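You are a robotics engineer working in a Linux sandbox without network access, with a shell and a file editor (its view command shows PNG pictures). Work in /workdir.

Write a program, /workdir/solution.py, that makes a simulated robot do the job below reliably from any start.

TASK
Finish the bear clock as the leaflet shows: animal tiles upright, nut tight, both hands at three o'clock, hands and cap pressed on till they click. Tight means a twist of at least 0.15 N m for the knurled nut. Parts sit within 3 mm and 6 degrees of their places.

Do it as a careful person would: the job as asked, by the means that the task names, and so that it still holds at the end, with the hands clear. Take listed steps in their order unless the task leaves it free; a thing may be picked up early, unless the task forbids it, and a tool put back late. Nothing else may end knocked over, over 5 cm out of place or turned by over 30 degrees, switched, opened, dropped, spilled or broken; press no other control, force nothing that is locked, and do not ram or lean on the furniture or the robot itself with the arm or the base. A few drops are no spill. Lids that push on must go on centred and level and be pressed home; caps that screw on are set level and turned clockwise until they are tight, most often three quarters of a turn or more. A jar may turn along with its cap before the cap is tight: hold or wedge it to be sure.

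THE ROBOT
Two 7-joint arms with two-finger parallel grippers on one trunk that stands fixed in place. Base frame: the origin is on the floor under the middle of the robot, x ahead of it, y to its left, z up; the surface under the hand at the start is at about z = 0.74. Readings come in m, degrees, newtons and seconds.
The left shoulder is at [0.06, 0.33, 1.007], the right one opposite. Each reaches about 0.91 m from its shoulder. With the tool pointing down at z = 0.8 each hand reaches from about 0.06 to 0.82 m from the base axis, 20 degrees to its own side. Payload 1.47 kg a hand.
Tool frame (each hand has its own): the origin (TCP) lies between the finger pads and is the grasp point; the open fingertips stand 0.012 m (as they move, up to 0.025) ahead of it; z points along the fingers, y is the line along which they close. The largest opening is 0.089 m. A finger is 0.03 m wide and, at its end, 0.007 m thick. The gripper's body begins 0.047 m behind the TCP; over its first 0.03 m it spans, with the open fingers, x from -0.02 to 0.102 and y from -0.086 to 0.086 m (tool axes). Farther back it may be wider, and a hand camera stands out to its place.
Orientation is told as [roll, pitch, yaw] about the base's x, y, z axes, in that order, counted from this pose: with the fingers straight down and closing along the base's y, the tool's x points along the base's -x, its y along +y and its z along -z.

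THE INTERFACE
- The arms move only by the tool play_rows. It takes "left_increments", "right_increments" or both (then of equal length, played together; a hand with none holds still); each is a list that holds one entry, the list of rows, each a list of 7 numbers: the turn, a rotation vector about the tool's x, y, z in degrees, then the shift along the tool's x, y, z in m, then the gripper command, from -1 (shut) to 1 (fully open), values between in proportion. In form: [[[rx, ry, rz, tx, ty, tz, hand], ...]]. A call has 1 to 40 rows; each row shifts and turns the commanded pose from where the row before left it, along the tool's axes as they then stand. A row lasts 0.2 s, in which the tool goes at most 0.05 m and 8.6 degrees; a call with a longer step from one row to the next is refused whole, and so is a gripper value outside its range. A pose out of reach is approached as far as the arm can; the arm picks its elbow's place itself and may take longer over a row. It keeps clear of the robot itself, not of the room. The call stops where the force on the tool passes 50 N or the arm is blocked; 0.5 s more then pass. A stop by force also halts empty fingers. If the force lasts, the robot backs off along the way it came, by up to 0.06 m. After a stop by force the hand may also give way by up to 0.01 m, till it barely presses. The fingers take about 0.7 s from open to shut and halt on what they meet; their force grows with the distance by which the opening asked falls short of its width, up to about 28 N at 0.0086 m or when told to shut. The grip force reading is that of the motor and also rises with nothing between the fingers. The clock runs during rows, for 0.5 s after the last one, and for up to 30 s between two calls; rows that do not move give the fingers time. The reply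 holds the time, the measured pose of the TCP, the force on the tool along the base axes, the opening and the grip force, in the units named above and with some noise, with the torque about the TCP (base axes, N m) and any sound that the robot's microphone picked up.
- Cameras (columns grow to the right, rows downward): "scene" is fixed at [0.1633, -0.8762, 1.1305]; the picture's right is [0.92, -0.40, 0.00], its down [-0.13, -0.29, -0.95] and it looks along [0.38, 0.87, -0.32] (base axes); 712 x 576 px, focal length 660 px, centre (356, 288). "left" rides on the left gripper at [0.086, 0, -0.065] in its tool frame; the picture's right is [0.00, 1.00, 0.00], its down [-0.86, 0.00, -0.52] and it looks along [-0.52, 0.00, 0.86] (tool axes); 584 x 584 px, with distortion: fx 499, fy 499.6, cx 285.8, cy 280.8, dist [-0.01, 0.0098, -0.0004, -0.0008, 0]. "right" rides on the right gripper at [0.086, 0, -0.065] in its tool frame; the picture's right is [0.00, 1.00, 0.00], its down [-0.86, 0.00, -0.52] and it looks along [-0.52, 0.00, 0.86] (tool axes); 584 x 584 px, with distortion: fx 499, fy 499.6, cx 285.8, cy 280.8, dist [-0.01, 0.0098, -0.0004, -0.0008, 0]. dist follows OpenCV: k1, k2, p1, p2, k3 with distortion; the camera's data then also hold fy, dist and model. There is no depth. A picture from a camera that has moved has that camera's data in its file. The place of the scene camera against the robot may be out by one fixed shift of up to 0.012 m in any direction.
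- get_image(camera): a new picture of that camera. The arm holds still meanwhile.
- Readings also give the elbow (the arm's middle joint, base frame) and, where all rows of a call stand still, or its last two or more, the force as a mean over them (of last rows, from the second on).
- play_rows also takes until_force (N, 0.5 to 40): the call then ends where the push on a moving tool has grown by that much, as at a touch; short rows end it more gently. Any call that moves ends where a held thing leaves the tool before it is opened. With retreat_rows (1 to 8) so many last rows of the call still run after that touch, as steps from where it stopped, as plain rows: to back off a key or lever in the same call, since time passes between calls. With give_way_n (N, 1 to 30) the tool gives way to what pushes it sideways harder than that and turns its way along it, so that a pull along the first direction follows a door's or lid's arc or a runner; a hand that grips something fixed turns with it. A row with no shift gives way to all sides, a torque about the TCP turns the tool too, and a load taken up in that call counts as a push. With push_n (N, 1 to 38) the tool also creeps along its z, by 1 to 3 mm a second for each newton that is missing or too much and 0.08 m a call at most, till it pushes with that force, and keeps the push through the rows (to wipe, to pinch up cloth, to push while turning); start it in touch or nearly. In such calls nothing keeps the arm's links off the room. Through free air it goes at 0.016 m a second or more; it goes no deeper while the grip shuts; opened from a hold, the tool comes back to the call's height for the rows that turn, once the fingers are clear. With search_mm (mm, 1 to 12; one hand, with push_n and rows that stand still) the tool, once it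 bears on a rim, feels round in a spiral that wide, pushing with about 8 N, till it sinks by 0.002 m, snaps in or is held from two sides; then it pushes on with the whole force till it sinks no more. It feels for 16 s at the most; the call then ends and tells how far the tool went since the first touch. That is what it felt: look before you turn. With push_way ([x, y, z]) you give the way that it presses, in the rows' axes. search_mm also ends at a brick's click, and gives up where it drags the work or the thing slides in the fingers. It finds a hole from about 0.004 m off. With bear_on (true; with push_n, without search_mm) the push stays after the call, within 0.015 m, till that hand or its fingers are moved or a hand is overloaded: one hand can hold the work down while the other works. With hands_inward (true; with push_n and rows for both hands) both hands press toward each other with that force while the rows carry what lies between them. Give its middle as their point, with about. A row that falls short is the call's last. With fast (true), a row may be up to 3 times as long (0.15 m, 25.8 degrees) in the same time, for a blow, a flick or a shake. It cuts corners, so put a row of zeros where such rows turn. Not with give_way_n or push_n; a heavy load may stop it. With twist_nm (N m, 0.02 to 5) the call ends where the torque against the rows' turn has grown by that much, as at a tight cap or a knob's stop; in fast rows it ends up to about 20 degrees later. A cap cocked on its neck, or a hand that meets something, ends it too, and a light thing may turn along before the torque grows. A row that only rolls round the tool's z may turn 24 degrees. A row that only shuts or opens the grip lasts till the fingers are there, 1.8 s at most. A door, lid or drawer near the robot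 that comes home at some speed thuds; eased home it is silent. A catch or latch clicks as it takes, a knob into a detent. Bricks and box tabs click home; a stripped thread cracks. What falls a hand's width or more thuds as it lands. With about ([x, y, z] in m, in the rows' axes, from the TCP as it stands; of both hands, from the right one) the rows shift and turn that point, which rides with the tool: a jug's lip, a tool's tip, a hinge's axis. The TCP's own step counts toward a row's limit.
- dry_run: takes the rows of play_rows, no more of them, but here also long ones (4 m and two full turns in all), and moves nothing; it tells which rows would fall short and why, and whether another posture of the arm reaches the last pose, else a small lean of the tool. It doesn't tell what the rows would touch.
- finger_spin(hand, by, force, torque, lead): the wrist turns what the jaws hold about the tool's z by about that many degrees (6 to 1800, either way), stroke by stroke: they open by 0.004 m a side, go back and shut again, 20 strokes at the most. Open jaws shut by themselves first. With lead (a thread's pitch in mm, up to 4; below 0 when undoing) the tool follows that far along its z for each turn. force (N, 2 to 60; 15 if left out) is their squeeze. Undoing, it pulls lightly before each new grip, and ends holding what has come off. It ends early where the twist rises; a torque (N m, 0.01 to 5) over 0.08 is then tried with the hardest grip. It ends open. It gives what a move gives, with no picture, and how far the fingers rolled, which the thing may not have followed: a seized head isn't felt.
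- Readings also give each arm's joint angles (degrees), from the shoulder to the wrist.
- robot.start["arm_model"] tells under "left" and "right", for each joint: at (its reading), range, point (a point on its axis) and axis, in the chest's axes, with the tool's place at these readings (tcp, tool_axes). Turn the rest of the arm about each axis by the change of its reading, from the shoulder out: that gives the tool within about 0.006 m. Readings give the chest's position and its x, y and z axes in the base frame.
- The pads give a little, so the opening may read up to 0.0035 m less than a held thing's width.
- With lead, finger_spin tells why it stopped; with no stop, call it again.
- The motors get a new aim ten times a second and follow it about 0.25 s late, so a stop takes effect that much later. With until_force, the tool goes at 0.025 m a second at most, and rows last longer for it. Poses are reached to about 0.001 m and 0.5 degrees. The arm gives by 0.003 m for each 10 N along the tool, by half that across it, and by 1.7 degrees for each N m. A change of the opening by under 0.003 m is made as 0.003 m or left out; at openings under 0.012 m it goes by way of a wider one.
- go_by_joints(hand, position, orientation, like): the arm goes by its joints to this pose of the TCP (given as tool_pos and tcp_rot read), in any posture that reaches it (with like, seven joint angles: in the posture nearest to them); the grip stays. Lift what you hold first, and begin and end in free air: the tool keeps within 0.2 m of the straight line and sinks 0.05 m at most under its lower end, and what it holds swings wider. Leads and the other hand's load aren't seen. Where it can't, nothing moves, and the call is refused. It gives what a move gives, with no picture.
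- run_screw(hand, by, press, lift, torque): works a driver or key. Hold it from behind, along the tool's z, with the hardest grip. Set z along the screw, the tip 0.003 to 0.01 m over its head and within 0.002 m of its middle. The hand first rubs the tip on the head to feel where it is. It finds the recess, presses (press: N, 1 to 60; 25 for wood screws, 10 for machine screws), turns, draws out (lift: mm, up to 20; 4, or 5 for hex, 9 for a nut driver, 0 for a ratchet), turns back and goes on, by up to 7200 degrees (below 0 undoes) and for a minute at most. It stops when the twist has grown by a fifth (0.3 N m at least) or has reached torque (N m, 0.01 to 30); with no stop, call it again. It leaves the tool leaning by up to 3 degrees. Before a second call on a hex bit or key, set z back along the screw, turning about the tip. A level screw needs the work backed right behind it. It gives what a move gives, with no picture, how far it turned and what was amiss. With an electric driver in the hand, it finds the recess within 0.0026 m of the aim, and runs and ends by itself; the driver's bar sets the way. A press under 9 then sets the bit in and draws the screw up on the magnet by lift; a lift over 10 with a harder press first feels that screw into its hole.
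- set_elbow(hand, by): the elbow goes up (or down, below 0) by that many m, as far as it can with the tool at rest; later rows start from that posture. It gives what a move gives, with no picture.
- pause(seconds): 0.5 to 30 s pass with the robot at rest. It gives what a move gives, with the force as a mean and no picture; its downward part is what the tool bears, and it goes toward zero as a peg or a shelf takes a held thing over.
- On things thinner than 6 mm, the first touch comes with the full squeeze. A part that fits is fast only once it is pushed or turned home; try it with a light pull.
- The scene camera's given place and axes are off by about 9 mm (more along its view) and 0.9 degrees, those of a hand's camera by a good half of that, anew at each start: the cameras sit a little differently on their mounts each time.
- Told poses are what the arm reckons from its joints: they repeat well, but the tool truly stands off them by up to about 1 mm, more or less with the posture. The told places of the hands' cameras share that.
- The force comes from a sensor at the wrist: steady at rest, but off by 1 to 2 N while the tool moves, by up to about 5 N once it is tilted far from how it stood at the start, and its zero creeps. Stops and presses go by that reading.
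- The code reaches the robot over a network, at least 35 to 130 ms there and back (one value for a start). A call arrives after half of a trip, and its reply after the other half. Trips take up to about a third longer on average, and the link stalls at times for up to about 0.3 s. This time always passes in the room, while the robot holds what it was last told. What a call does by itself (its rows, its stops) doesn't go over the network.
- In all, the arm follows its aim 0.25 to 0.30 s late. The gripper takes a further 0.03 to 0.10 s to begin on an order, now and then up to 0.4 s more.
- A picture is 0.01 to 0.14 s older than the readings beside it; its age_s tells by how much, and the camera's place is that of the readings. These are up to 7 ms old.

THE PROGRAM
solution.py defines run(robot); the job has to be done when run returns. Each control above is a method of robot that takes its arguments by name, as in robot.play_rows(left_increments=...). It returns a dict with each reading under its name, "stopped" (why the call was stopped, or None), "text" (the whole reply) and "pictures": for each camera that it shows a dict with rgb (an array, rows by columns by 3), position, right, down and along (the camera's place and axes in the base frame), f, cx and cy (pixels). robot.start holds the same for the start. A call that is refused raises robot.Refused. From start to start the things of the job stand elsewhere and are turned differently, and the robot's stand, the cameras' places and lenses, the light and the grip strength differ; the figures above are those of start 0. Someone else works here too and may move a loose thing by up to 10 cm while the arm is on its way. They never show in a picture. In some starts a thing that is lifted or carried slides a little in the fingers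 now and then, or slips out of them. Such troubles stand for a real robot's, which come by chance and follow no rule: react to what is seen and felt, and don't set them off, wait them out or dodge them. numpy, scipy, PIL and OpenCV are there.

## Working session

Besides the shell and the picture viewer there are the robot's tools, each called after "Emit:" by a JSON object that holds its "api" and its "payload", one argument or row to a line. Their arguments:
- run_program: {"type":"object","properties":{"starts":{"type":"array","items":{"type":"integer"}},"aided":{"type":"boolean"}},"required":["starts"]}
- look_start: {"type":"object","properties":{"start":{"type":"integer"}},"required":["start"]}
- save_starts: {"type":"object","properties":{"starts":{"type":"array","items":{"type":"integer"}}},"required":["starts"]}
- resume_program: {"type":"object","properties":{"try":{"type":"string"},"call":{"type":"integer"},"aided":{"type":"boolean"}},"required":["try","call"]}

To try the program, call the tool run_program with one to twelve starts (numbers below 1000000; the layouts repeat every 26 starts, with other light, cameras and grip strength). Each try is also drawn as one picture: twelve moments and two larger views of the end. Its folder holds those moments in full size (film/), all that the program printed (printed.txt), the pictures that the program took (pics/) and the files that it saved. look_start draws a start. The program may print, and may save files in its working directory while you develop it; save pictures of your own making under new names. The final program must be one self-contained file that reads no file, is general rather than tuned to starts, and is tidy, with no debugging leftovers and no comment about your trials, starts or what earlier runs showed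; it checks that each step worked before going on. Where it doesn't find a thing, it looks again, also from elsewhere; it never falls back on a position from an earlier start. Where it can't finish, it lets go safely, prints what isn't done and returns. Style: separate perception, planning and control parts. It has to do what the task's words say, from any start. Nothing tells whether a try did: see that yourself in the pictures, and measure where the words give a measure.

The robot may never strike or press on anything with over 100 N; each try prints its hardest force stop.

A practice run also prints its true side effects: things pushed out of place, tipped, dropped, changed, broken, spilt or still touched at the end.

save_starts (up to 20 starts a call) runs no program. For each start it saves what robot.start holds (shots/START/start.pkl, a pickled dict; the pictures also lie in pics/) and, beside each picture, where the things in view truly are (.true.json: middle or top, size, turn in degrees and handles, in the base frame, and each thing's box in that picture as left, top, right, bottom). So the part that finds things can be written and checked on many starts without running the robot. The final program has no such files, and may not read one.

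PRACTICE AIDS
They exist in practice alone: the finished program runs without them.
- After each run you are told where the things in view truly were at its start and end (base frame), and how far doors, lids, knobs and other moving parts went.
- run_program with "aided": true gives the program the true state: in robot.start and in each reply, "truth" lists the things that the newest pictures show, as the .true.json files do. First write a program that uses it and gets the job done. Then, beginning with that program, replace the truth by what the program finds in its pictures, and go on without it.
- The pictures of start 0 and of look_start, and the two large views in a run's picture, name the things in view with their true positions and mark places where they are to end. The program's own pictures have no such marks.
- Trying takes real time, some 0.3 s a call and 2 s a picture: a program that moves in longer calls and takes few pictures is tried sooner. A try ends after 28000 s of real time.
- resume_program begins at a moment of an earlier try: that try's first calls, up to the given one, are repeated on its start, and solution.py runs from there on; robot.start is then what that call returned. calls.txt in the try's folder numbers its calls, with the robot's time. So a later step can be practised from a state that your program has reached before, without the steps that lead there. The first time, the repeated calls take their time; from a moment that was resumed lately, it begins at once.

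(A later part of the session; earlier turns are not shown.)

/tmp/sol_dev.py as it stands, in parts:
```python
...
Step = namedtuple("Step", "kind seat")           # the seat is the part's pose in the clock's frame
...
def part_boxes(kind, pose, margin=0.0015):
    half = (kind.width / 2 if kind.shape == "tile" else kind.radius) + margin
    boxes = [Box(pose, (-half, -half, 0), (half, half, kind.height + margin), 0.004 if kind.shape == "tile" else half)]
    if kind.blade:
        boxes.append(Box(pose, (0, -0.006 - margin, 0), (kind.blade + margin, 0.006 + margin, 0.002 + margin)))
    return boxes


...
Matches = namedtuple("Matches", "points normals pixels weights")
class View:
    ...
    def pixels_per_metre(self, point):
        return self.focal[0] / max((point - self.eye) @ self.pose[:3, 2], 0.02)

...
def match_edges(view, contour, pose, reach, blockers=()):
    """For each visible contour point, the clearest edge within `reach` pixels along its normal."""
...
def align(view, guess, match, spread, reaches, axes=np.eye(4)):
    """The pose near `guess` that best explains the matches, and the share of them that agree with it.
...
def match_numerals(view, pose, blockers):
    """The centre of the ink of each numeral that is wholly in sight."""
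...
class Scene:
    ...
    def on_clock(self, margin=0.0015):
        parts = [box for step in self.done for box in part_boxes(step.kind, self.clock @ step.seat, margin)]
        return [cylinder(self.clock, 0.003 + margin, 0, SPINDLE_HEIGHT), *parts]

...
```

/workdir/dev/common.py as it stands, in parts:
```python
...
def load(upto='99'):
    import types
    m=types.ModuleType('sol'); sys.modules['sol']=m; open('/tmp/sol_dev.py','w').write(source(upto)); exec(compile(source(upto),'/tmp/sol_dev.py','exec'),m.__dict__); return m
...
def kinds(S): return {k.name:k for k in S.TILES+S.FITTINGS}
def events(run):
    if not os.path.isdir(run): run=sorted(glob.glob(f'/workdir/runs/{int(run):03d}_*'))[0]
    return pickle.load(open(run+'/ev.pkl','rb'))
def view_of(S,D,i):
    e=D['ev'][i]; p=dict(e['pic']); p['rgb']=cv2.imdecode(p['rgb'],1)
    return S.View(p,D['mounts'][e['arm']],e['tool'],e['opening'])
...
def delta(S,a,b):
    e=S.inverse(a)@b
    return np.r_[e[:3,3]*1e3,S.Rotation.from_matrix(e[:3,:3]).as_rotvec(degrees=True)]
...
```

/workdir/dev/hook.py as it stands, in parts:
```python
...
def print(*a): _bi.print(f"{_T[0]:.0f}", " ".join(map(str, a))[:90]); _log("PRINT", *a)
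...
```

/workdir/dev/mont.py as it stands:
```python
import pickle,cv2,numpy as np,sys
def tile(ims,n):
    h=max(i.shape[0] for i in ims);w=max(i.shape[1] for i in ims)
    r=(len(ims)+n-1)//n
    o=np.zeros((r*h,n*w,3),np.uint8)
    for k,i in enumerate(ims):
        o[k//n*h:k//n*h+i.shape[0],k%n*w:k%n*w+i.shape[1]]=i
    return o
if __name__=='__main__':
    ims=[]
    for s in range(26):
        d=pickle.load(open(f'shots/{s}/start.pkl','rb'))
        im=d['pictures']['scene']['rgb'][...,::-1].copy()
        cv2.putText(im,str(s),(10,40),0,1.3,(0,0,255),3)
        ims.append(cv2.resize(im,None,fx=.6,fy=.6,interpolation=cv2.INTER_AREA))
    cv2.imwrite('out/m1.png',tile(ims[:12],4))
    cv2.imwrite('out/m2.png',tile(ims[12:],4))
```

```bash
cd /workdir && for s in 48 44 50 41; do echo == $s; grep -E "finger|SHORT knur" runs/019_start$s/log.txt | sed -E 's/J \[[^]]*\]//; s/\{.by.: 1800[^}]*\}//' | cut -c1-330; done; sed -n '/PLAN knurled/,/PLAN panda/p' runs/019_start43/log.txt | sed -E 's/J \[[^]]*\]//' | cut -c1-200 | grep -v "go_by" | head -60
```

```text
== 48
 104.0    SHORT knurled nut 4.8 off [ 0.07 -0.39 -4.84  0.08 -0.15 -0.2 ]
 163.2 #58 l finger   [683.9   9.5 807.5] F [0.2, -0.1, -0.2] Mz 0.01 w 0.0353  {'fingers rolled': 1040.0, 'strokes': 7} 
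 232.8 #59 l finger   [684.2  10.7 804.9] F [0.1, -0.1, -0.1] Mz 0.01 w 0.0353  {'fingers rolled': 1080.0, 'strokes': 7} 
 254.6 #60 l finger   [682.8  10.3 804.5] F [0.1, 0.0, -0.2] Mz 0.01 w 0.0353  {'fingers rolled': 37.0, 'strokes': 2} the twist at the wrist rose to the torque asked for
== 44
 104.3    SHORT knurled nut 4.4 off [-0.32 -0.13 -4.4  -0.12  0.2  -0.06]
 167.3 #58 l finger   [632.3 -41.4 808.8] F [0.3, 0.5, 0.5] Mz 0.0 w 0.0379  {'fingers rolled': 1150.0, 'strokes': 7} 
 226.9 #59 l finger   [632.7 -41.7 806.5] F [0.2, 0.5, 0.2] Mz 0.0 w 0.0379  {'fingers rolled': 900.0, 'strokes': 6} 
 252.3 #60 l finger   [633.3 -41.  806.5] F [0.5, 0.2, 0.4] Mz 0.0 w 0.0372  {'fingers rolled': 123.0, 'strokes': 3} the twist at the wrist rose to the torque asked for
== 50
 106.7    SHORT knurled nut 4.9 off [-0.68  0.14 -4.92 -0.01  0.16 -0.17]
 166.2 #58 l finger   [582.4 -91.6 810.3] F [-0.1, 0.3, 0.0] Mz 0.0 w 0.0353  {'fingers rolled': 970.0, 'strokes': 6} 
 235.5 #59 l finger   [582.3 -90.7 809.7] F [0.3, 0.4, 0.0] Mz 0.0 w 0.0353  {'fingers rolled': 1090.0, 'strokes': 7} 
 259.2 #60 l finger   [582.6 -90.4 809.4] F [0.2, 0.1, 0.1] Mz 0.01 w 0.0353  {'fingers rolled': 121.0, 'strokes': 3} the twist at the wrist rose to the torque asked for
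== 41
 105.3    SHORT knurled nut 4.6 off [-0.17 -0.39 -4.64 -0.14  0.03  0.09]
 168.9 #58 l finger   [634.   59.2 808.3] F [0.1, 0.0, 0.1] Mz 0.0 w 0.0381  {'fingers rolled': 1030.0, 'strokes': 7} 
 229.2 #59 l finger   [633.6  59.8 806.1] F [-0.1, 0.0, 0.2] Mz -0.02 w 0.0381  {'fingers rolled': 900.0, 'strokes': 6} 
 263.8 #60 l finger   [634.   59.5 805.2] F [0.2, -0.2, 0.3] Mz -0.02 w 0.0374  {'fingers rolled': 244.0, 'strokes': 4} the twist at the wrist rose to the torque asked for
 317.4 PRINT hen tile: the fingers closed to 0 mm
  81.8 PLAN knurled nut True ('left', array([559.24, 283.49]), 'tilt', 0, 'cost', np.float64(1.01)) 0.0s
  83.0 #47 l play_r 1  [634.9 -44.  843.8] F [0.0, 0.0, 0.4] Mz 0.0 w 0.0348   
  86.4 #50 picture 17 left pose-aim [ 0.06 -0.26 -0.1  -0.2  -0.09  0.1 ]
  86.4    parts 0.8s ['cow t 523.4 168.1 98 q0.83']
  88.3 #51 l play_r 2  [559.5 284.1 785.5] F [-0.3, 0.1, 0.1] Mz 0.0 w 0.0348   
  89.6 #52 l play_r 4 {'until_force': 5} [560.  283.5 767.8] F [0.0, 0.1, 0.0] Mz 0.01 w 0.0348   
  90.6 #53 l play_r 1  [560.1 283.5 767.9] F [0.1, 0.0, 0.2] Mz 0.01 w 0.0248   
  92.5 #54 l play_r 22  [577.5 201.6 795.4] F [-0.3, 0.6, 0.5] Mz 0.0 w 0.0   stopped in row 7 (left hand): the held thing left the tool; the commanded pose is now the measured one
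  92.5 PRINT knurled nut: it slipped out of the fingers
  93.4 #55 l play_r 1  [577.7 201.4 795.7] F [-0.5, -0.1, 0.6] Mz 0.0 w 0.0108   
  94.6 #56 l play_r 3  [577.5 201.5 840.8] F [0.2, -0.3, 0.2] Mz 0.0 w 0.0108   
  96.0 #57 l play_r 1  [577.5 201.5 840.7] F [0.1, -0.2, 0.4] Mz 0.0 w 0.0883   
  98.5 #59 picture 18 left pose-aim [-0.11  0.05 -0.43 -0.02  0.1   0.07]
  98.5    parts 0.8s ['cow t 522.4 168.3 98 q0.83', 'green 564.1 223.8 34 q0.86', 'yello 573.5 131.7 85 q0.82', 'panda 622.1 205.1 -54 q0.96']
  98.5    stray knurled nut None 0.8s
 103.0 #61 picture 19 left pose-aim [ 0.1   0.43 -0.06  0.08  0.1   0.07]
 103.0    parts 0.7s ['cow t 522.8 167.8 98 q0.85', 'green 564.5 223.3 35 q0.93', 'yello 573.9 131.2 84 q0.82', 'panda 622.5 204.5 -54 q0.98', 'cap 560.0 248.4 1 q0.64']
 103.0    stray knurled nut None 0.7s
 109.1 #63 picture 20 left pose-aim [-0.05  0.17  0.1  -0.07 -0.1  -0.12]
 109.1    parts 0.8s ['cow t 523.1 168.8 98 q0.81', 'green 564.6 224.2 35 q0.84', 'yello 574.1 132.3 85 q0.99', 'panda 622.7 205.6 -54 q0.86']
 109.1    stray knurled nut None 0.7s
 113.4 #65 picture 21 left pose-aim [ 0.02  0.11 -0.02  0.08 -0.2   0.08]
 113.4    parts 0.8s ['pink  428.4 239.9 21 q0.79', 'cow t 522.5 168.3 98 q0.82', 'green 564.2 223.5 34 q0.95', 'yello 573.4 131.6 85 q0.87', 'panda 622.2 204.7 -54 q0.88', 'blue  710.8 180.3 24 q0.89
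 113.4    stray knurled nut None 0.7s
 116.5 #67 picture 22 left pose-aim [ 0.17 -0.73  0.23 -0.08 -0.1  -0.08]
 116.5    parts 0.7s ['green 564.5 223.5 36 q0.64', 'cap 703.9 284.2 -0 q0.83']
 116.5    stray knurled nut None 0.7s
 119.5 #69 picture 23 left pose-aim [-0.49  1.26 -0.47  0.38  0.1   0.08]
 119.5    parts 0.8s ['pink  428.3 239.7 21 q0.83', 'cow t 522.2 167.8 98 q0.81', 'green 563.9 223.0 34 q0.93']
 119.5    stray knurled nut None 0.0s
 122.5 #71 picture 24 left pose-aim [ 0.7   0.24  0.2   0.01  0.1  -0.03]
 122.5    parts 0.7s ['cow t 522.6 167.4 98 q0.76', 'yello 573.3 130.9 85 q0.77', 'pigle 640.6 -224.6 -6 q0.78']
 122.5    stray knurled nut None 0.0s
 124.3 #73 picture 25 left pose-aim [-0.11 -0.28  0.02  0.02  0.1  -0.07]
 124.3    parts 0.7s []
 124.3    stray knurled nut None 0.4s
 128.2 #75 picture 26 left pose-aim [ 0.03  0.14 -0.46 -0.21 -0.    0.03]
 128.2    parts 0.7s []
 128.2    stray knurled nut None 0.4s
 133.6 #77 picture 27 left pose-aim [-0.4  -0.55 -0.47 -0.16 -0.    0.22]
 133.6    parts 0.7s []
 133.6    stray knurled nut None 0.4s
 137.3 #79 picture 28 left pose-aim [ 0.21 -0.39 -0.23 -0.04 -0.1   0.09]
 137.3    parts 0.6s ['blue  710.7 180.3 24 q0.83', 'cap 703.2 284.6 -0 q0.87']
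 137.3    stray knurled nut None 0.7s
 141.6 #81 picture 29 left pose-aim [-0.17 -0.46 -0.17 -0.14 -0.1   0.13]
 141.6    parts 0.7s []
 141.6    stray knurled nut None 0.0s
 145.2 #83 picture 30 left pose-aim [ 0.01 -0.75 -0.23  0.02  0.2  -0.08]
 145.2    parts 0.7s []
 145.2    stray knurled nut None 0.0s
 148.8 #85 picture 31 left pose-aim [ 0.55  1.57  0.15 -0.05  0.    0.1 ]
 148.8    parts 0.7s ['cap 703.2 284.7 1 q0.97']
 148.8    stray knurled nut None 0.7s
 152.6 #87 picture 32 left pose-aim [ 0.14 -1.22 -0.56  0.26 -0.   -0.22]
 152.6    parts 0.7s ['green 886.9 -253.5 28 q0.86']
 152.6    stray knurled nut None 0.0s
 158.5 #90 picture 33 right pose-aim [ 0.02 -0.57 -0.12 -0.13 -0.4   0.11]
 158.5    parts 0.8s ['blue  502.5 -246.8 -3 q0.87', 'hen t 566.1 -366.1 -21 q0.79', 'pigle 641.4 -221.4 -5 q0.86', 'yello 666.9 -280.8 22 q0.93']
 158.5    stray knurled nut None 0.7s
```

```bash
cd /workdir && cat dev/v.py | head -30; python dev/v.py runs/019_start43 0.9 2 18 19 20 21
```

```text
# v.py run scale cols i1 i2 ...   (overlay of recorded fits)
from common import *
S=load('30'); K=kinds(S)
D=events(sys.argv[1]); sc=float(sys.argv[2]); ims=[]
for a in sys.argv[4:]:
    raw=a.endswith('r'); i=int(a.rstrip('r'))
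    v=view_of(S,D,i); im=bgr(v,sc,.7)
    for f in ([] if raw else D['ev'][i]['fits']):
        if f[0]=='clock' and f[2] is not None: dots(im,v.project(S.apply(f[2],S.CLOCK_CONTOUR.points)),(255,0,0),sc)
        elif f[1]: draw(S,im,v,K[f[1]],f[2],sc=sc)
    cv2.putText(im,str(i),(5,20),0,.7,(0,255,255),2); ims.append(im)
cv2.imwrite('out/a.png',tile(ims,int(sys.argv[3])))
```

View /workdir/out/a.png

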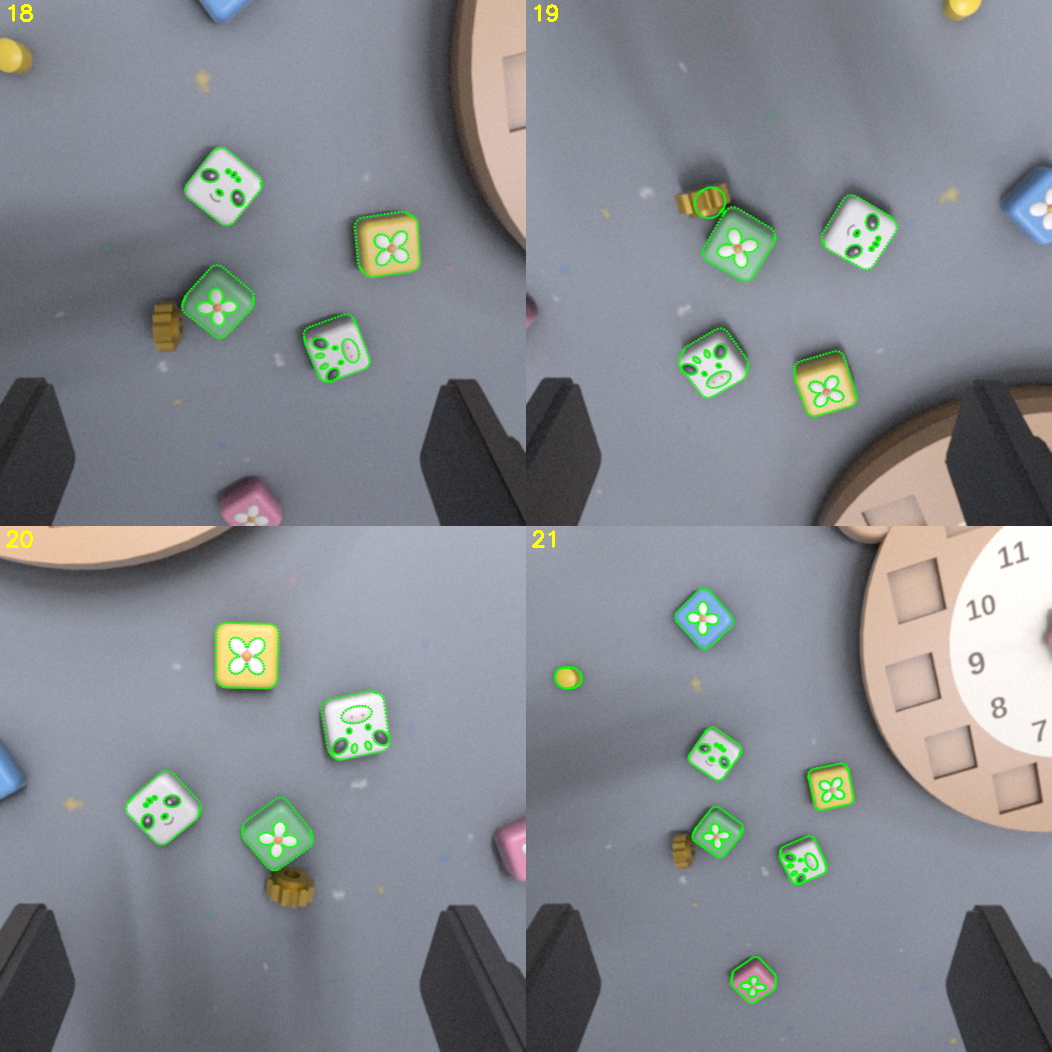

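```bash
cd /workdir && sed -n '/PLAN long/,/PLAN cap/p' runs/019_start46/log.txt | sed -E 's/J \[[^]]*\]//' | cut -c1-170 | grep -v -E "go_by|clock \[" | head -48; echo; for d in runs/019_start*; do echo $d $(grep -E "held (long|short)" $d/log.txt | sed -E 's/.*held (.).*\[(.*)\] (q[0-9.]*).*/\1 \2 \3/' | awk '{print $1,$7,$8}'); done
```

```text
 619.9 PLAN long hand True ('right', array([ 617.31, -374.97]), 'tilt', 0, 'cost', np.float64(1.06)) 0.0s
 623.4 #289 picture 77 right pose-aim [-0.22  0.02  0.01 -0.1   0.1  -0.04]
 623.4    parts 1.0s ['long  617.4 -374.9 4 q0.99']
 625.4 #290 r play_r 2  [ 616.6 -374.9  785.6] F [0.0, 0.3, -0.2] Mz 0.01 w 0.0265   
 626.8 #291 r play_r 4 {'until_force': 5} [ 617.1 -374.9  767.9] F [-0.2, 0.1, -0.4] Mz 0.01 w 0.0265   
 627.8 #292 r play_r 1  [ 617.  -374.9  767.8] F [-0.2, 0.2, -0.1] Mz 0.01 w 0.016   
 632.8 #293 r play_r 22  [631.6 -41.8 855.3] F [-0.1, 0.1, -0.2] Mz 0.0 w 0.016   
 632.8 #294 picture 78 right pose-aim [ 0.03  0.31 -0.24  0.08  0.   -0.28]
 632.8    held long hand [-0.07 -0.88  0.17 -0.1   0.06  0.95] q0.99 0.2s
 634.1 #295 r play_r 2  [632.1 -41.6 848.5] F [-0.3, 0.0, 0.1] Mz 0.01 w 0.016   
 636.7 #296 r play_r 10 {'until_force': 4} [632.4 -40.9 831.3] F [-0.4, -0.1, 3.1] Mz 0.01 w 0.016   
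 636.7    SHORT long hand 1.0 off [ 0.26 -0.25 -0.97 -0.    0.04  0.02]
 637.7 #297 r play_r 1  [632.3 -41.  829.6] F [0.1, -0.1, -0.3] Mz 0.01 w 0.0269   
 638.8 #298 r play_r 3  [632.8 -41.4 875.2] F [-0.1, 0.2, -0.2] Mz 0.01 w 0.0269   
 638.8 #299 picture 79 right pose-aim [ 0.54  0.2  -0.7  -0.    0.03  0.02]
 638.8    SEATED long hand [-0.47  0.06  1.06 -0.06  2.2   1.35] 0.89
 640.3 #300 r play_r 1  [632.8 -41.5 874.9] F [-0.1, 0.1, -0.4] Mz 0.0 w 0.0887   
 641.8 #302 picture 80 right pose-aim [-0.45  0.13 -0.34  0.03 -0.3  -0.13]
 641.8    SEATED long hand [-0.66 -0.4  -1.12  0.08  1.47  2.14] 0.91
 644.6 #304 picture 81 right pose-aim [-0.54  0.63 -0.37 -0.12 -0.    0.08]
 644.6    SEATED long hand [ 0.63 -0.43  0.29  0.41  0.78  3.21] 0.78
 644.6 PRINT long hand: it does not sit in its place
 646.0 #305 r play_r 3  [633.2 -52.9 955.4] F [0.3, 0.1, -0.3] Mz 0.01 w 0.0887   
 648.4 #307 picture 82 right pose-aim [-0.13  0.66  0.12 -0.18 -0.2  -0.06]
 649.6 #309 picture 83 right pose-aim [ 0.22  0.4  -0.03 -0.15 -0.2  -0.19]
 649.6    parts 0.8s []
 649.6    stray long hand (array([631.49, -42.61, 804.15]), 8, 1, 0.94) 2.5s
 649.6 PLAN long hand True ('right', array([631.49, -42.61]), 'tilt', 0, 'cost', np.float64(0.01)) 0.1s
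 654.1 #310 r play_r 1  [633.  -41.9 915.5] F [0.1, 0.2, -0.2] Mz -0.01 w 0.0269   
 655.6 #312 picture 84 right pose-aim [ 0.09  0.54  0.73 -0.04  0.13 -0.01]
 655.6    parts 0.6s []
 657.3 #313 r play_r 2  [635.1 -42.6 849.5] F [0.0, -0.3, -0.3] Mz 0.01 w 0.0269   
 658.6 #314 r play_r 4 {'until_force': 5} [635.2 -42.7 831.3] F [-0.1, 0.0, -0.4] Mz 0.02 w 0.0269   
 659.6 #315 r play_r 1  [634.7 -41.7 831.6] F [-0.1, 2.4, -0.2] Mz 0.0 w 0.016   
 660.6 #316 r play_r 2  [632.4 -42.1 831.6] F [1.2, 3.1, -0.3] Mz 0.01 w 0.016   
 661.4 #317 r play_r 1 {'until_force': 4} [632.4 -42.1 831.3] F [0.2, 2.6, 2.0] Mz 0.01 w 0.016   
 661.4    SHORT long hand 0.6 off [ 0.25 -0.03 -0.59  0.34  0.02 -0.07]
 662.3 #318 r play_r 1  [632.4 -42.7 829.8] F [-0.1, 0.3, -0.3] Mz 0.0 w 0.0269   
 663.5 #319 r play_r 3  [632.4 -42.7 874.9] F [-0.1, -0.1, -0.3] Mz 0.01 w 0.0269   
 663.5 #320 picture 85 right pose-aim [ 0.21  0.46 -0.16 -0.05  0.01 -0.06]
 663.5    SEATED long hand [-0.42  0.03  1.26 -0.36  1.51  3.8 ] 0.83
 665.2 #321 r play_r 1  [632.4 -42.7 874.7] F [0.1, -0.1, -0.3] Mz 0.01 w 0.0887   
 666.7 #323 picture 86 right pose-aim [-0.07  0.72 -0.24 -0.02 -0.    0.06]
 666.7    SEATED long hand [-0.87 -0.35 -1.63  0.18  1.16  4.61] 0.85
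 669.4 #325 picture 87 right pose-aim [ 0.22  0.17  0.15  0.06 -0.   -0.21]
 669.4    SEATED long hand [ 0.63 -0.4   0.23  0.07  0.7   5.97] 0.79
 669.4 PRINT long hand: it does not sit in its place
 671.0 #326 r play_r 3  [632.9 -53.8 954.9] F [0.0, 0.0, -0.5] Mz 0.01 w 0.0887   

runs/019_start39 s -11.43 q0.96 l 0.14 q0.96
runs/019_start40 s -0.36 q0.87 l 0.6 q0.93
runs/019_start41 s -1.22 q0.96 l -1.15 q1.00
runs/019_start42 s -0.8 q0.93 l -0.77 q0.76
runs/019_start43
runs/019_start44 s 0.71 q0.94 l 1.73 q0.93
runs/019_start45 s 0.93 q0.93 l 0.42 q0.95
runs/019_start46 s 1.13 q0.91 l 0.95 q0.99
runs/019_start47 s 0.44 q0.92 l -0.61 q0.73
runs/019_start48 s -1.01 q0.89 l 0.96 q0.97
runs/019_start49 s -0.07 q0.90 l -0.22 q0.98
runs/019_start50 s -0.35 q0.93 l 0.13 q0.98
```

```bash
cd /workdir && sed -n '/PLAN long/,/PLAN cap/p' runs/019_start44/log.txt | sed -E 's/J \[[^]]*\]//' | cut -c1-170 | grep -v -E "go_by|clock \[" | head -16; for s in 48 49 42; do echo; sed -n '/PLAN long/,/PLAN cap/p' runs/019_start$s/log.txt | sed -E 's/J \[[^]]*\]//' | cut -c1-150 | grep -v -E "go_by|clock \[" | sed -n '/SHORT long/,$p' | grep -v picture | head -11; done
```

```text
 575.7 PLAN long hand True ('right', array([ 662.71, -407.58]), 'tilt', 0, 'cost', np.float64(1.88)) 0.0s
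 579.3 #279 picture 72 right pose-aim [-1.1   0.67 -0.03  0.1   0.02  0.06]
 579.3    parts 0.9s ['long  662.6 -406.6 -156 q0.95']
 582.1 #280 r play_r 2  [ 662.5 -406.7  786.4] F [0.3, -0.1, 0.2] Mz 0.03 w 0.0272   
 583.5 #281 r play_r 4 {'until_force': 5} [ 662.6 -406.4  768.2] F [0.4, 0.2, 0.2] Mz 0.02 w 0.0272   
 584.5 #282 r play_r 1  [ 662.6 -406.4  768.4] F [0.3, 0.2, 0.5] Mz 0.01 w 0.0153   
 590.5 #283 r play_r 26  [632.8 -41.5 855.7] F [0.1, 0.1, 0.3] Mz 0.03 w 0.0153   
 590.5 #284 picture 73 right pose-aim [ 0.19  0.32 -0.24 -0.    0.    0.23]
 590.5    held long hand [-0.1   0.51  0.23  0.5  -1.19  1.73] q0.93 0.2s
 591.8 #285 r play_r 2  [633.3 -42.8 849.2] F [0.2, 0.1, 0.0] Mz 0.03 w 0.0153   
 594.4 #286 r play_r 10 {'until_force': 4} [633.  -42.2 832.2] F [0.6, 0.8, 2.4] Mz 0.03 w 0.0153   
 594.4    SHORT long hand 1.5 off [-0.31  0.24 -1.52  0.05  0.38 -0.18]
 595.5 #287 r play_r 1  [633.1 -42.1 830.2] F [0.0, 0.3, 0.1] Mz 0.03 w 0.0265   
 596.7 #288 r play_r 3  [633.3 -42.  876. ] F [0.0, -0.1, 0.1] Mz 0.03 w 0.0265   
 596.7 #289 picture 74 right pose-aim [ 0.04  0.17 -1.06 -0.2  -0.01 -0.14]
 596.7    SEATED long hand [-0.58 -0.42  0.8  -0.17  1.34  6.66] 0.79

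 577.3    SHORT long hand 10.2 off [  0.25  -0.08 -10.18   0.11  -0.04  -0.03]
 584.5 #260 r play_r 5 {'push_n': 6, 'search_mm': 2} [681.2   9.  831.7] F [-0.2, -0.2, 1.2] Mz 0.01 w 0.0161  {'the right tool went since the first t
 584.5    FELT long hand 1.7 off [-0.67  0.46 -1.68  0.61  0.76 -0.04]
 585.6 #261 r play_r 1  [681.1   9.  831.5] F [-0.4, 0.2, 0.0] Mz 0.01 w 0.0269   
 586.8 #262 r play_r 3  [681.1   8.8 877. ] F [0.0, -0.6, -0.2] Mz 0.01 w 0.0269   
 586.8    SEATED long hand [-0.57  0.02  1.14 -0.27  1.48  0.19] 0.83
 588.2 #264 r play_r 1  [681.    8.8 876.5] F [-0.4, -0.2, -0.1] Mz 0.01 w 0.0079   
 589.5 #265 r play_r 2  [680.5   8.8 843.7] F [-0.2, -0.1, 0.0] Mz 0.01 w 0.0079   
 591.2 #266 r play_r 5 {'until_force': 3} [680.9   9.3 838.5] F [-0.4, -0.4, 0.8] Mz 0.02 w 0.0079   stopped in row 5 (right hand): TOUCHong as the to
 592.9 #267 r play_r 5 {'push_n': 18} [681.3   9.4 837.3] F [-9.0, -5.3, 16.7] Mz -0.01 w 0.0084  {'heard': 'snap'} 
 594.1 #268 r play_r 3  [680.9   8.9 867.8] F [-0.7, -0.4, 0.3] Mz 0.02 w 0.0079   

 639.5    SHORT long hand 1.2 off [ 0.35  0.01 -1.22  0.11 -0.13 -0.14]
 640.5 #327 r play_r 1  [682.7 -41.5 831.1] F [-0.3, -0.2, 0.1] Mz 0.01 w 0.0269   
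 641.7 #328 r play_r 3  [682.6 -42.  876.2] F [-0.1, -0.3, -0.3] Mz -0.01 w 0.0269   
 641.7    SEATED long hand [-0.34 -0.1   1.52 -0.17  1.81 -0.22] 0.85
 643.0 #330 r play_r 1  [682.4 -41.4 876.1] F [-0.2, -0.2, -0.2] Mz -0.01 w 0.008   
 644.2 #331 r play_r 2  [683.1 -41.4 843.6] F [-0.2, -0.3, 0.5] Mz 0.0 w 0.008   
 645.7 #332 r play_r 5 {'until_force': 3} [683.1 -41.3 838.7] F [-0.4, -0.4, 0.3] Mz 0.0 w 0.008   stopped in row 5 (right hand): TOUCHong as the tool
 647.3 #333 r play_r 5 {'push_n': 18} [683.2 -41.2 837.6] F [-9.4, -3.9, 18.4] Mz -0.01 w 0.0084  {'heard': 'snap'} 
 648.5 #334 r play_r 3  [682.5 -42.  868.4] F [-0.1, 0.0, -0.1] Mz 0.01 w 0.008   
 649.5 #335 r play_r 1  [682.5 -42.2 867.2] F [-0.2, -0.1, -0.2] Mz 0.0 w 0.0273   
 649.5    SEATED long hand [ 0.05 -0.1   0.31 -0.16  0.01  1.97] 0.86

 532.3    SHORT long hand 1.9 off [ 0.04 -0.53 -1.86  0.05 -0.13  0.08]
 533.3 #249 r play_r 1  [583.8  58.2 831.6] F [0.0, 0.5, -0.2] Mz 0.01 w 0.0269   
 534.5 #250 r play_r 3  [583.5  57.7 876.4] F [0.0, 0.9, -0.3] Mz 0.01 w 0.0269   
 534.5    SEATED long hand [-0.5   0.68  0.55 -0.28  1.04 -1.04] 0.81
 535.8 #252 r play_r 1  [583.7  57.7 876.8] F [0.1, 0.8, -0.3] Mz 0.01 w 0.008   
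 537.0 #253 r play_r 2  [583.9  58.  843.8] F [-0.1, 0.8, 0.0] Mz 0.0 w 0.008   
 538.5 #254 r play_r 5 {'until_force': 3} [584.2  58.4 838.8] F [-0.2, 0.5, 0.6] Mz 0.01 w 0.008   stopped in row 5 (right hand): TOUCHong as the tool
 540.1 #255 r play_r 5 {'push_n': 18} [584.3  58.7 837.3] F [-7.2, -3.4, 17.3] Mz -0.01 w 0.0087  {'heard': 'snap'} 
 541.3 #256 r play_r 3  [583.4  57.5 869.7] F [0.2, 0.5, -0.4] Mz 0.0 w 0.008   
 542.3 #257 r play_r 1  [583.4  57.5 869.7] F [0.3, 0.6, -0.4] Mz 0.0 w 0.0271   
 542.3    SEATED long hand [ 0.2  -0.05  0.34  0.5  -0.73  1.35] 0.76
```

```bash
cd /workdir && for s in 45 43 40 46; do echo == $s; grep -B9 -A12 -E "PRINT (blue|panda|green)" runs/019_start$s/log.txt | sed -E 's/J \[[^]]*\]//; s/F \[[^]]*\] Mz [-0-9.]*//' | cut -c1-165 | grep -v -E "go_by|pose-aim"; done
```

```text
== 45
 585.4    parts 0.5s ['blue  910.1 205.7 32 q0.93']
 588.0 #245 l play_r 2  [901.9 203.3 789. ]  w 0.0448   
 589.5 #246 l play_r 4 {'until_force': 5} [901.9 203.6 770.7]  w 0.0448   
 590.6 #247 l play_r 1  [901.9 203.6 770.9]  w 0.0336   
 597.4 #248 l play_r 30  [457.5  -8.2 790.8]  w 0.0336   
 597.4    held blue flower tile [ 0.05  0.13  0.09 -0.01  0.11 -0.06] q0.22 0.2s
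 597.4 PRINT blue flower tile: it is not seen in the fingers
 600.0 #250 l play_r 7  [477.8  -7.8 790.7]  w 0.0336   
 600.0    held blue flower tile [-0.07  0.06  0.15  0.02  0.28  0.81] q0.23 0.2s
 602.3 #252 l play_r 6  [477.8  -7.9 790.7]  w 0.0336   
 605.5 #253 l play_r 12 {'until_force': 3} [477.8  -8.7 771. ]  w 0.0336   stopped in row 12 (left hand): TOUCHong as the tool got
 606.6 #254 l play_r 1  [477.8  -8.7 771. ]  w 0.0448   
 607.9 #255 l play_r 3  [477.6  -7.9 815.8]  w 0.0448   
 607.9    parts 0.6s ['blue  484.3 -3.3 61 q0.98']
 609.9 #257 l play_r 1  [477.2  -8.2 816.5]  w 0.0889   
== 43
 361.1    clock [-4.86 -7.08 -8.77 -0.05 -0.64  0.07]
 362.5 #235 l play_r 2  [680.   43.3 803.3]  w 0.0288   
 364.1 #236 l play_r 5 {'until_force': 4} [680.   43.4 800.5]  w 0.0288   stopped in row 5 (left hand): TOUCHong as the tool got
 364.1    SHORT blue flower tile 5.1 off [ 0.2   0.36 -5.1   0.07  0.04 -0.05]
 365.1 #237 l play_r 2  [680.4  43.  814.4]  w 0.0288   
 365.1    held blue flower tile [ 0.3   0.05 -0.18  0.06 -0.18 -0.03] q0.73 0.3s
 365.1    clock None
 365.1    clock None
 365.1 PRINT blue flower tile: the clock is not where it was
 369.9 #239 l play_r 18  [433.2  47.  790.9]  w 0.0288   
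 369.9    held blue flower tile [-0.47  0.25 -0.21  0.02 -0.39 -0.44] q0.71 0.3s
 373.4 #241 l play_r 12 {'until_force': 3} [433.1  46.7 770.4]  w 0.0288   stopped in row 12 (left hand): TOUCHong as the tool got
 374.3 #242 l play_r 1  [433.1  46.7 770.4]  w 0.04   
 375.5 #243 l play_r 3  [433.5  46.9 815.4]  w 0.04   
 375.5    parts 0.7s ['blue  432.3 46.7 1 q0.85']
 377.4 #245 l play_r 1  [433.4  47.  815.3]  w 0.0888   
 379.3    clock None
== 40
 266.8    SEATED knurled nut [-0.   -0.09  0.06 -0.68  0.03  5.25] 0.86
 266.8 PLAN panda tile True ('left', array([638.21, 154.18]), 'tilt', 0, 'cost', np.float64(0.4)) 0.1s
 268.1 #63 l play_r 1  [632.3 -40.6 850.8]  w 0.0403   
 269.5    parts 0.6s ['green 612.4 251.9 78 q0.92', 'panda 639.1 155.0 -71 q0.99']
 271.2 #66 l play_r 2  [639.2 155.3 788.4]  w 0.0403   
 272.6 #67 l play_r 4 {'until_force': 5} [639.2 155.1 770.8]  w 0.0403   
 273.8 #68 l play_r 1  [639.2 155.1 770.7]  w 0.0   
 273.8 PRINT panda tile: the fingers closed to 0 mm
 274.8 #69 l play_r 1  [639.2 155.1 770.8]  w 0.0109   
 276.0 #70 l play_r 3  [638.9 154.5 815.8]  w 0.0109   
 277.5 #71 l play_r 1  [638.9 154.5 815.6]  w 0.0885   
 279.4    parts 0.7s ['cow t 481.7 130.5 15 q0.80', 'yello 568.0 161.3 61 q0.89', 'panda 707.7 215.2 -71 q0.97', 'blue  724.3 149.3 2 q0.97']
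 279.4 PLAN panda tile True ('left', array([707.73, 215.21]), 'tilt', 0, 'cost', np.float64(0.65)) 0.1s
 281.4 #74 l play_r 1  [638.4 154.  885.5]  w 0.04   
 283.5    parts 0.7s ['panda 707.4 215.7 -71 q0.99', 'cap 655.0 334.0 1 q0.97']
 285.3 #77 l play_r 2  [707.2 216.3 787.8]  w 0.04   
== 46
 476.3    parts 1.0s ['green 682.2 -322.5 18 q0.88']
 478.3 #187 r play_r 2  [ 682.2 -322.2  788.3]  w 0.0401   
 479.7 #188 r play_r 4 {'until_force': 5} [ 682.5 -322.4  770.7]  w 0.0401   
 480.7 #189 r play_r 1  [ 682.  -323.2  771. ]  w 0.0292   
 485.2 #190 r play_r 19  [542.1 -94.8 815.8]  w 0.0289   
 485.2    held green flower tile [ 1.24  2.25 -3.06  2.06 -0.01  0.04] q0.73 0.2s
 485.2 PRINT green flower tile: it has slid in the fingers
 488.2 #192 r play_r 11  [431.9 -93.8 794.8]  w 0.0289   
 488.2    held green flower tile [ 0.2   0.02 -0.26  0.12  0.03 -0.12] q0.61 0.2s
 491.4 #194 r play_r 12 {'until_force': 3} [432.1 -93.2 775.5]  w 0.0289   stopped in row 12 (right hand): TOUCHong as the tool got
 492.4 #195 r play_r 1  [432.2 -93.1 775.5]  w 0.0401   
 493.5 #196 r play_r 3  [431.8 -92.7 820.1]  w 0.0401   
 493.5    parts 0.5s ['green 433.2 -93.1 -1 q0.81']
 495.3 #198 r play_r 1  [431.8 -92.7 820. ]  w 0.0884   
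 497.2    clock [-0.77 -0.74  0.01 -0.06 -0.01  0.01]
```

```bash
cd /workdir && grep -E "picture" runs/019_start45/log.txt | awk '$1>580 && $1<612' | cut -c1-50; grep -B14 -A30 "PRINT blue" runs/019_start43/log.txt | grep -E "picture|clock|held|SEAT" | cut -c1-100
```

```text
 585.4 #244 picture 67 left pose-aim [ 0.83  0.15 
 597.4 #249 picture 68 left pose-aim [-0.1  -0.   
 600.0 #251 picture 69 left pose-aim [ 0.12 -0.07 
 607.9 #256 picture 70 left pose-aim [-0.   -0.13 
 361.1 #234 picture 70 left pose-aim [ 0.25  0.13  0.27  0.   -0.   -0.22]
 361.1    held blue flower tile [-0.25  0.11 -0.16  0.07 -0.04 -0.16] q0.67 0.3s
 361.1    clock None
 361.1    clock [-4.86 -7.08 -8.77 -0.05 -0.64  0.07]
 365.1 #238 picture 71 left pose-aim [ 0.47  0.62 -0.    0.06  0.03 -0.04]
 365.1    held blue flower tile [ 0.3   0.05 -0.18  0.06 -0.18 -0.03] q0.73 0.3s
 365.1    clock None
 365.1    clock None
 365.1 PRINT blue flower tile: the clock is not where it was
 369.9 #240 picture 72 left pose-aim [ 0.66 -0.02 -0.22  0.1   0.18 -0.  ]
 369.9    held blue flower tile [-0.47  0.25 -0.21  0.02 -0.39 -0.44] q0.71 0.3s
 375.5 #244 picture 73 left pose-aim [ 0.35 -0.13 -0.   -0.12  0.09  0.11]
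 379.3 #247 picture 74 left pose-aim [ 0.28  0.32  0.69 -0.17 -0.2  -0.12]
 379.3    clock None
 379.3    clock [ 5.48  4.24  0.62 -0.19  0.13 -0.36]
 382.8 #250 picture 75 left pose-aim [ 0.51  0.29 -0.42 -0.2  -0.09  0.  ]
 391.3 #255 picture 76 left pose-aim [ 0.57  0.21 -0.05 -0.08  0.    0.1 ]
 391.3    held blue flower tile [ 0.07  0.25 -0.17  0.01  0.45 -0.12] q0.69 0.3s
 391.3    clock [-0.78  0.56  0.01 -0.01 -0.01 -0.05]
 395.3 #259 picture 77 left pose-aim [ 0.28  0.34 -0.47  0.09  0.2   0.16]
```

```bash
cd /workdir && python dev/v.py runs/019_start45 0.9 2 68 68r && cp out/a.png out/b.png && python dev/v.py runs/019_start43 0.9 2 70 76 && python -c "
import cv2,numpy as np
cv2.imwrite('out/a.png',np.vstack([cv2.imread('out/b.png'),cv2.imread('out/a.png')]))"
```

```text
(no output)
```

View /workdir/out/a.png

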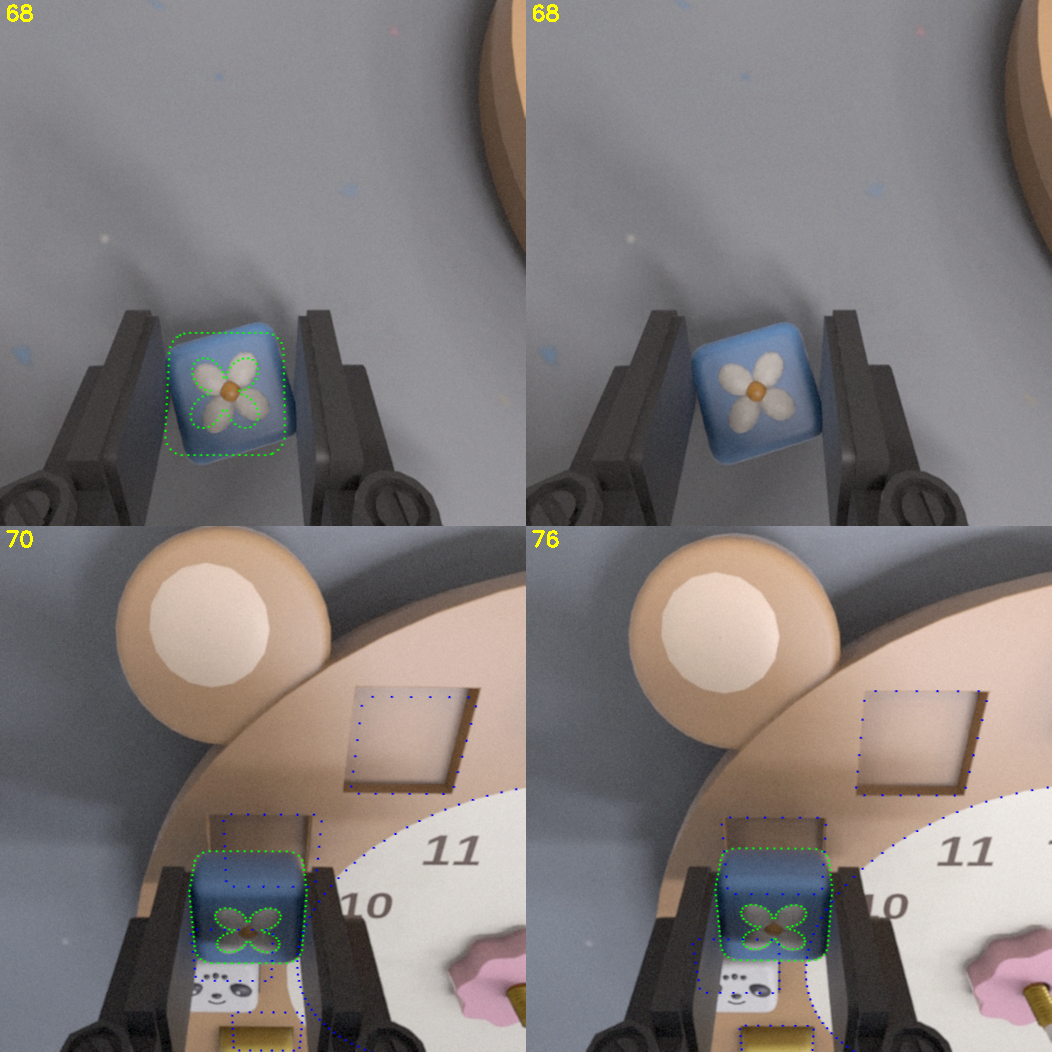

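```bash
cd /workdir && cat > dev/t24.py <<'EOF'
from common import *
S=load('30'); K=kinds(S)
rows=[]
for run in sorted(glob.glob('runs/019_start*')):
    D=events(run)
    for i,e in enumerate(D['ev']):
        cl=[f for f in e['fits'] if f[0]=='clock']
        if not cl or i<14: continue
        v=view_of(S,D,i)
        sc=S.Scene(e['clock'],e['clock'][:2,3],e['leaflet'],[],[S.Step(K[n],s) for n,s in e['done']])
        bl=sc.on_clock()
        for f in e['fits']:
            if f[0] in('held','part') and f[2][2,3]>0.76: bl+=S.part_boxes(K[f[1]],f[2])
        guess=cl[0][4]
        scale=v.pixels_per_metre(guess[:3,3])*S.MM
        def match(pose,reach):
            ed=S.match_edges(v,S.CLOCK_CONTOUR,pose,reach,bl)
            return S.Matches(*map(np.concatenate,zip(ed,S.match_numerals(v,pose,bl))))
        pose,q=S.align(v,guess,match,(1.5,1.5,.7,.1,.1,.3),(2*scale,3,1.5))
        m=match(pose,1.5)
        rows.append((q,run[-2:],i,len(m.points),delta(S,guess,pose)))
rows.sort(key=lambda r:r[0])
for r in rows[:14]: print(r)
print(len(rows),np.percentile([r[0] for r in rows],[5,25,50,75]))
rows.sort(key=lambda r:-np.linalg.norm(r[4][:2]))
for r in rows[:8]: print(r)
EOF
python dev/t24.py
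```

```text
(0.06393854777541078, '43', 71, 57, array([-0.95, -0.61,  0.24,  0.01, -0.  ,  0.02]))
(0.10621695486562592, '43', 74, 168, array([-0.28,  0.19,  0.07,  0.  , -0.  ,  0.03]))
(0.20931405425071717, '43', 67, 24, array([ 0.6 ,  0.79, -0.36,  0.  , -0.01,  0.06]))
(0.3541591765939212, '43', 70, 60, array([ 0.92, -1.23, -0.61, -0.01,  0.  ,  0.5 ]))
(0.7592145547918652, '49', 43, 46, array([-0.15, -0.02, -0.96,  0.04, -0.01,  0.06]))
(0.7993047138055166, '50', 27, 69, array([ 0.35,  0.03, -0.21, -0.02, -0.01, -0.04]))
(0.8141411683625646, '40', 40, 72, array([ 0.33, -0.68,  0.03, -0.02,  0.03, -0.2 ]))
(0.8518892637005558, '46', 33, 33, array([ 0.76,  0.52,  0.17, -0.03, -0.  , -0.08]))
(0.8519382107552591, '47', 24, 91, array([-0.51, -0.11, -0.01, -0.06, -0.03, -0.34]))
(0.8530890385983354, '44', 62, 59, array([ 0.14, -0.3 ,  0.  ,  0.02, -0.02,  0.01]))
(0.8564603077040778, '49', 42, 45, array([ 0.04, -0.15, -0.89,  0.04, -0.  ,  0.13]))
(0.865127961590605, '49', 64, 53, array([-0.26,  0.52, -0.02, -0.02, -0.01, -0.02]))
(0.8687663583651833, '49', 44, 46, array([ 0.07,  0.12, -0.79,  0.04, -0.01, -0.05]))
(0.8756842804226008, '45', 58, 55, array([ 0.16, -0.36, -0.29,  0.01, -0.  ,  0.04]))
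478 [0.91 0.97 1.   1.  ]
(0.9672131147540983, '40', 66, 183, array([-2.78, -1.88,  0.03,  0.01, -0.02,  0.29]))
(0.971887801268271, '43', 43, 70, array([-0.4 ,  2.63,  0.24,  0.02,  0.01,  0.22]))
(0.9991419477896257, '43', 80, 33, array([0.11, 2.31, 0.28, 0.01, 0.  , 0.25]))
(1.0, '48', 47, 45, array([ 0.66,  1.95, -0.07, -0.04, -0.03,  0.29]))
(0.8836003898984135, '39', 27, 101, array([ 1.23,  1.28, -0.14, -0.03, -0.11, -0.36]))
(0.9745421451582036, '40', 46, 69, array([ 1.06, -1.35, -0.11,  0.02,  0.01, -0.22]))
(0.9849022593763139, '40', 26, 72, array([-0.5 ,  1.58, -0.33,  0.02, -0.01,  0.22]))
(1.0, '48', 59, 20, array([-1.15, -1.16,  0.27, -0.  , -0.01, -0.16]))
```

```bash
cd /workdir && grep -E "picture|clock|held|SEAT|PLAN|calib|SHORT" runs/019_start43/log.txt | awk '$1>325 && $1<366 || /calib/' | cut -c1-120; python dev/v.py runs/019_start43 0.9 2 66 67
```

```text
  21.1    calib [-3.9   1.66 -6.14  0.34  0.25  0.24] [632.13 -40.08 770.17] 0.22 err 0.57
  44.0    calib [ 2.83 -5.3   0.48  0.38 -0.04 -0.03] [632.18 -42.89 769.94] -0.09 err 0.99
 327.4    SHORT pink flower tile 0.0 off [ 0.31  0.1  -0.03  0.18 -0.01 -0.02]
 329.6 #213 picture 65 left pose-aim [ 0.01  0.16  0.32  0.14 -0.01 -0.01]
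 329.6    clock [ 0.02  0.04  0.07 -0.05 -0.01 -0.04]
 329.6    SEATED pink flower tile [ 0.71 -0.25  0.45  0.24 -0.08  0.33] 0.86
 329.6 PLAN yellow flower tile True ('right', array([573.31, 130.86]), 'tilt', 0, 'cost', np.float64(0.27)) 0.1s
 335.6 #216 picture 66 right pose-aim [-0.51  0.54 -0.91  0.1   0.    0.1 ]
 343.4 #221 picture 67 right pose-aim [-0.07  0.12  0.11  0.   -0.08  0.1 ]
 343.4    held yellow flower tile [-0.32  0.62 -0.09  0.04  0.65  0.31] q0.83 0.0s
 343.4    clock None
 343.4    clock [ 0.91  1.6  -0.24 -0.54  0.02  0.32]
 346.1    SHORT yellow flower tile 0.1 off [ 0.05 -0.24 -0.06  0.04  0.05  0.14]
 348.2 #226 picture 68 right pose-aim [ 0.28 -0.27  0.04  0.03  0.04  0.11]
 348.2    clock [-0.89  0.82 -0.1   0.03  0.01 -0.03]
 348.2    SEATED yellow flower tile [-0.2  -0.08  0.44 -0.04  0.82 -0.22] 0.82
 348.2 PLAN blue flower tile True ('left', array([710.67, 180.29]), 'tilt', 0, 'cost', np.float64(0.42)) 0.1s
 353.7 #229 picture 69 left pose-aim [-0.09  0.28  0.08  0.1   0.09 -0.17]
 361.1 #234 picture 70 left pose-aim [ 0.25  0.13  0.27  0.   -0.   -0.22]
 361.1    held blue flower tile [-0.25  0.11 -0.16  0.07 -0.04 -0.16] q0.67 0.3s
 361.1    clock None
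 361.1    clock [-4.86 -7.08 -8.77 -0.05 -0.64  0.07]
 364.1    SHORT blue flower tile 5.1 off [ 0.2   0.36 -5.1   0.07  0.04 -0.05]
 365.1 #238 picture 71 left pose-aim [ 0.47  0.62 -0.    0.06  0.03 -0.04]
 365.1    held blue flower tile [ 0.3   0.05 -0.18  0.06 -0.18 -0.03] q0.73 0.3s
 365.1    clock None
 365.1    clock None
 365.1 PRINT blue flower tile: the clock is not where it was
```

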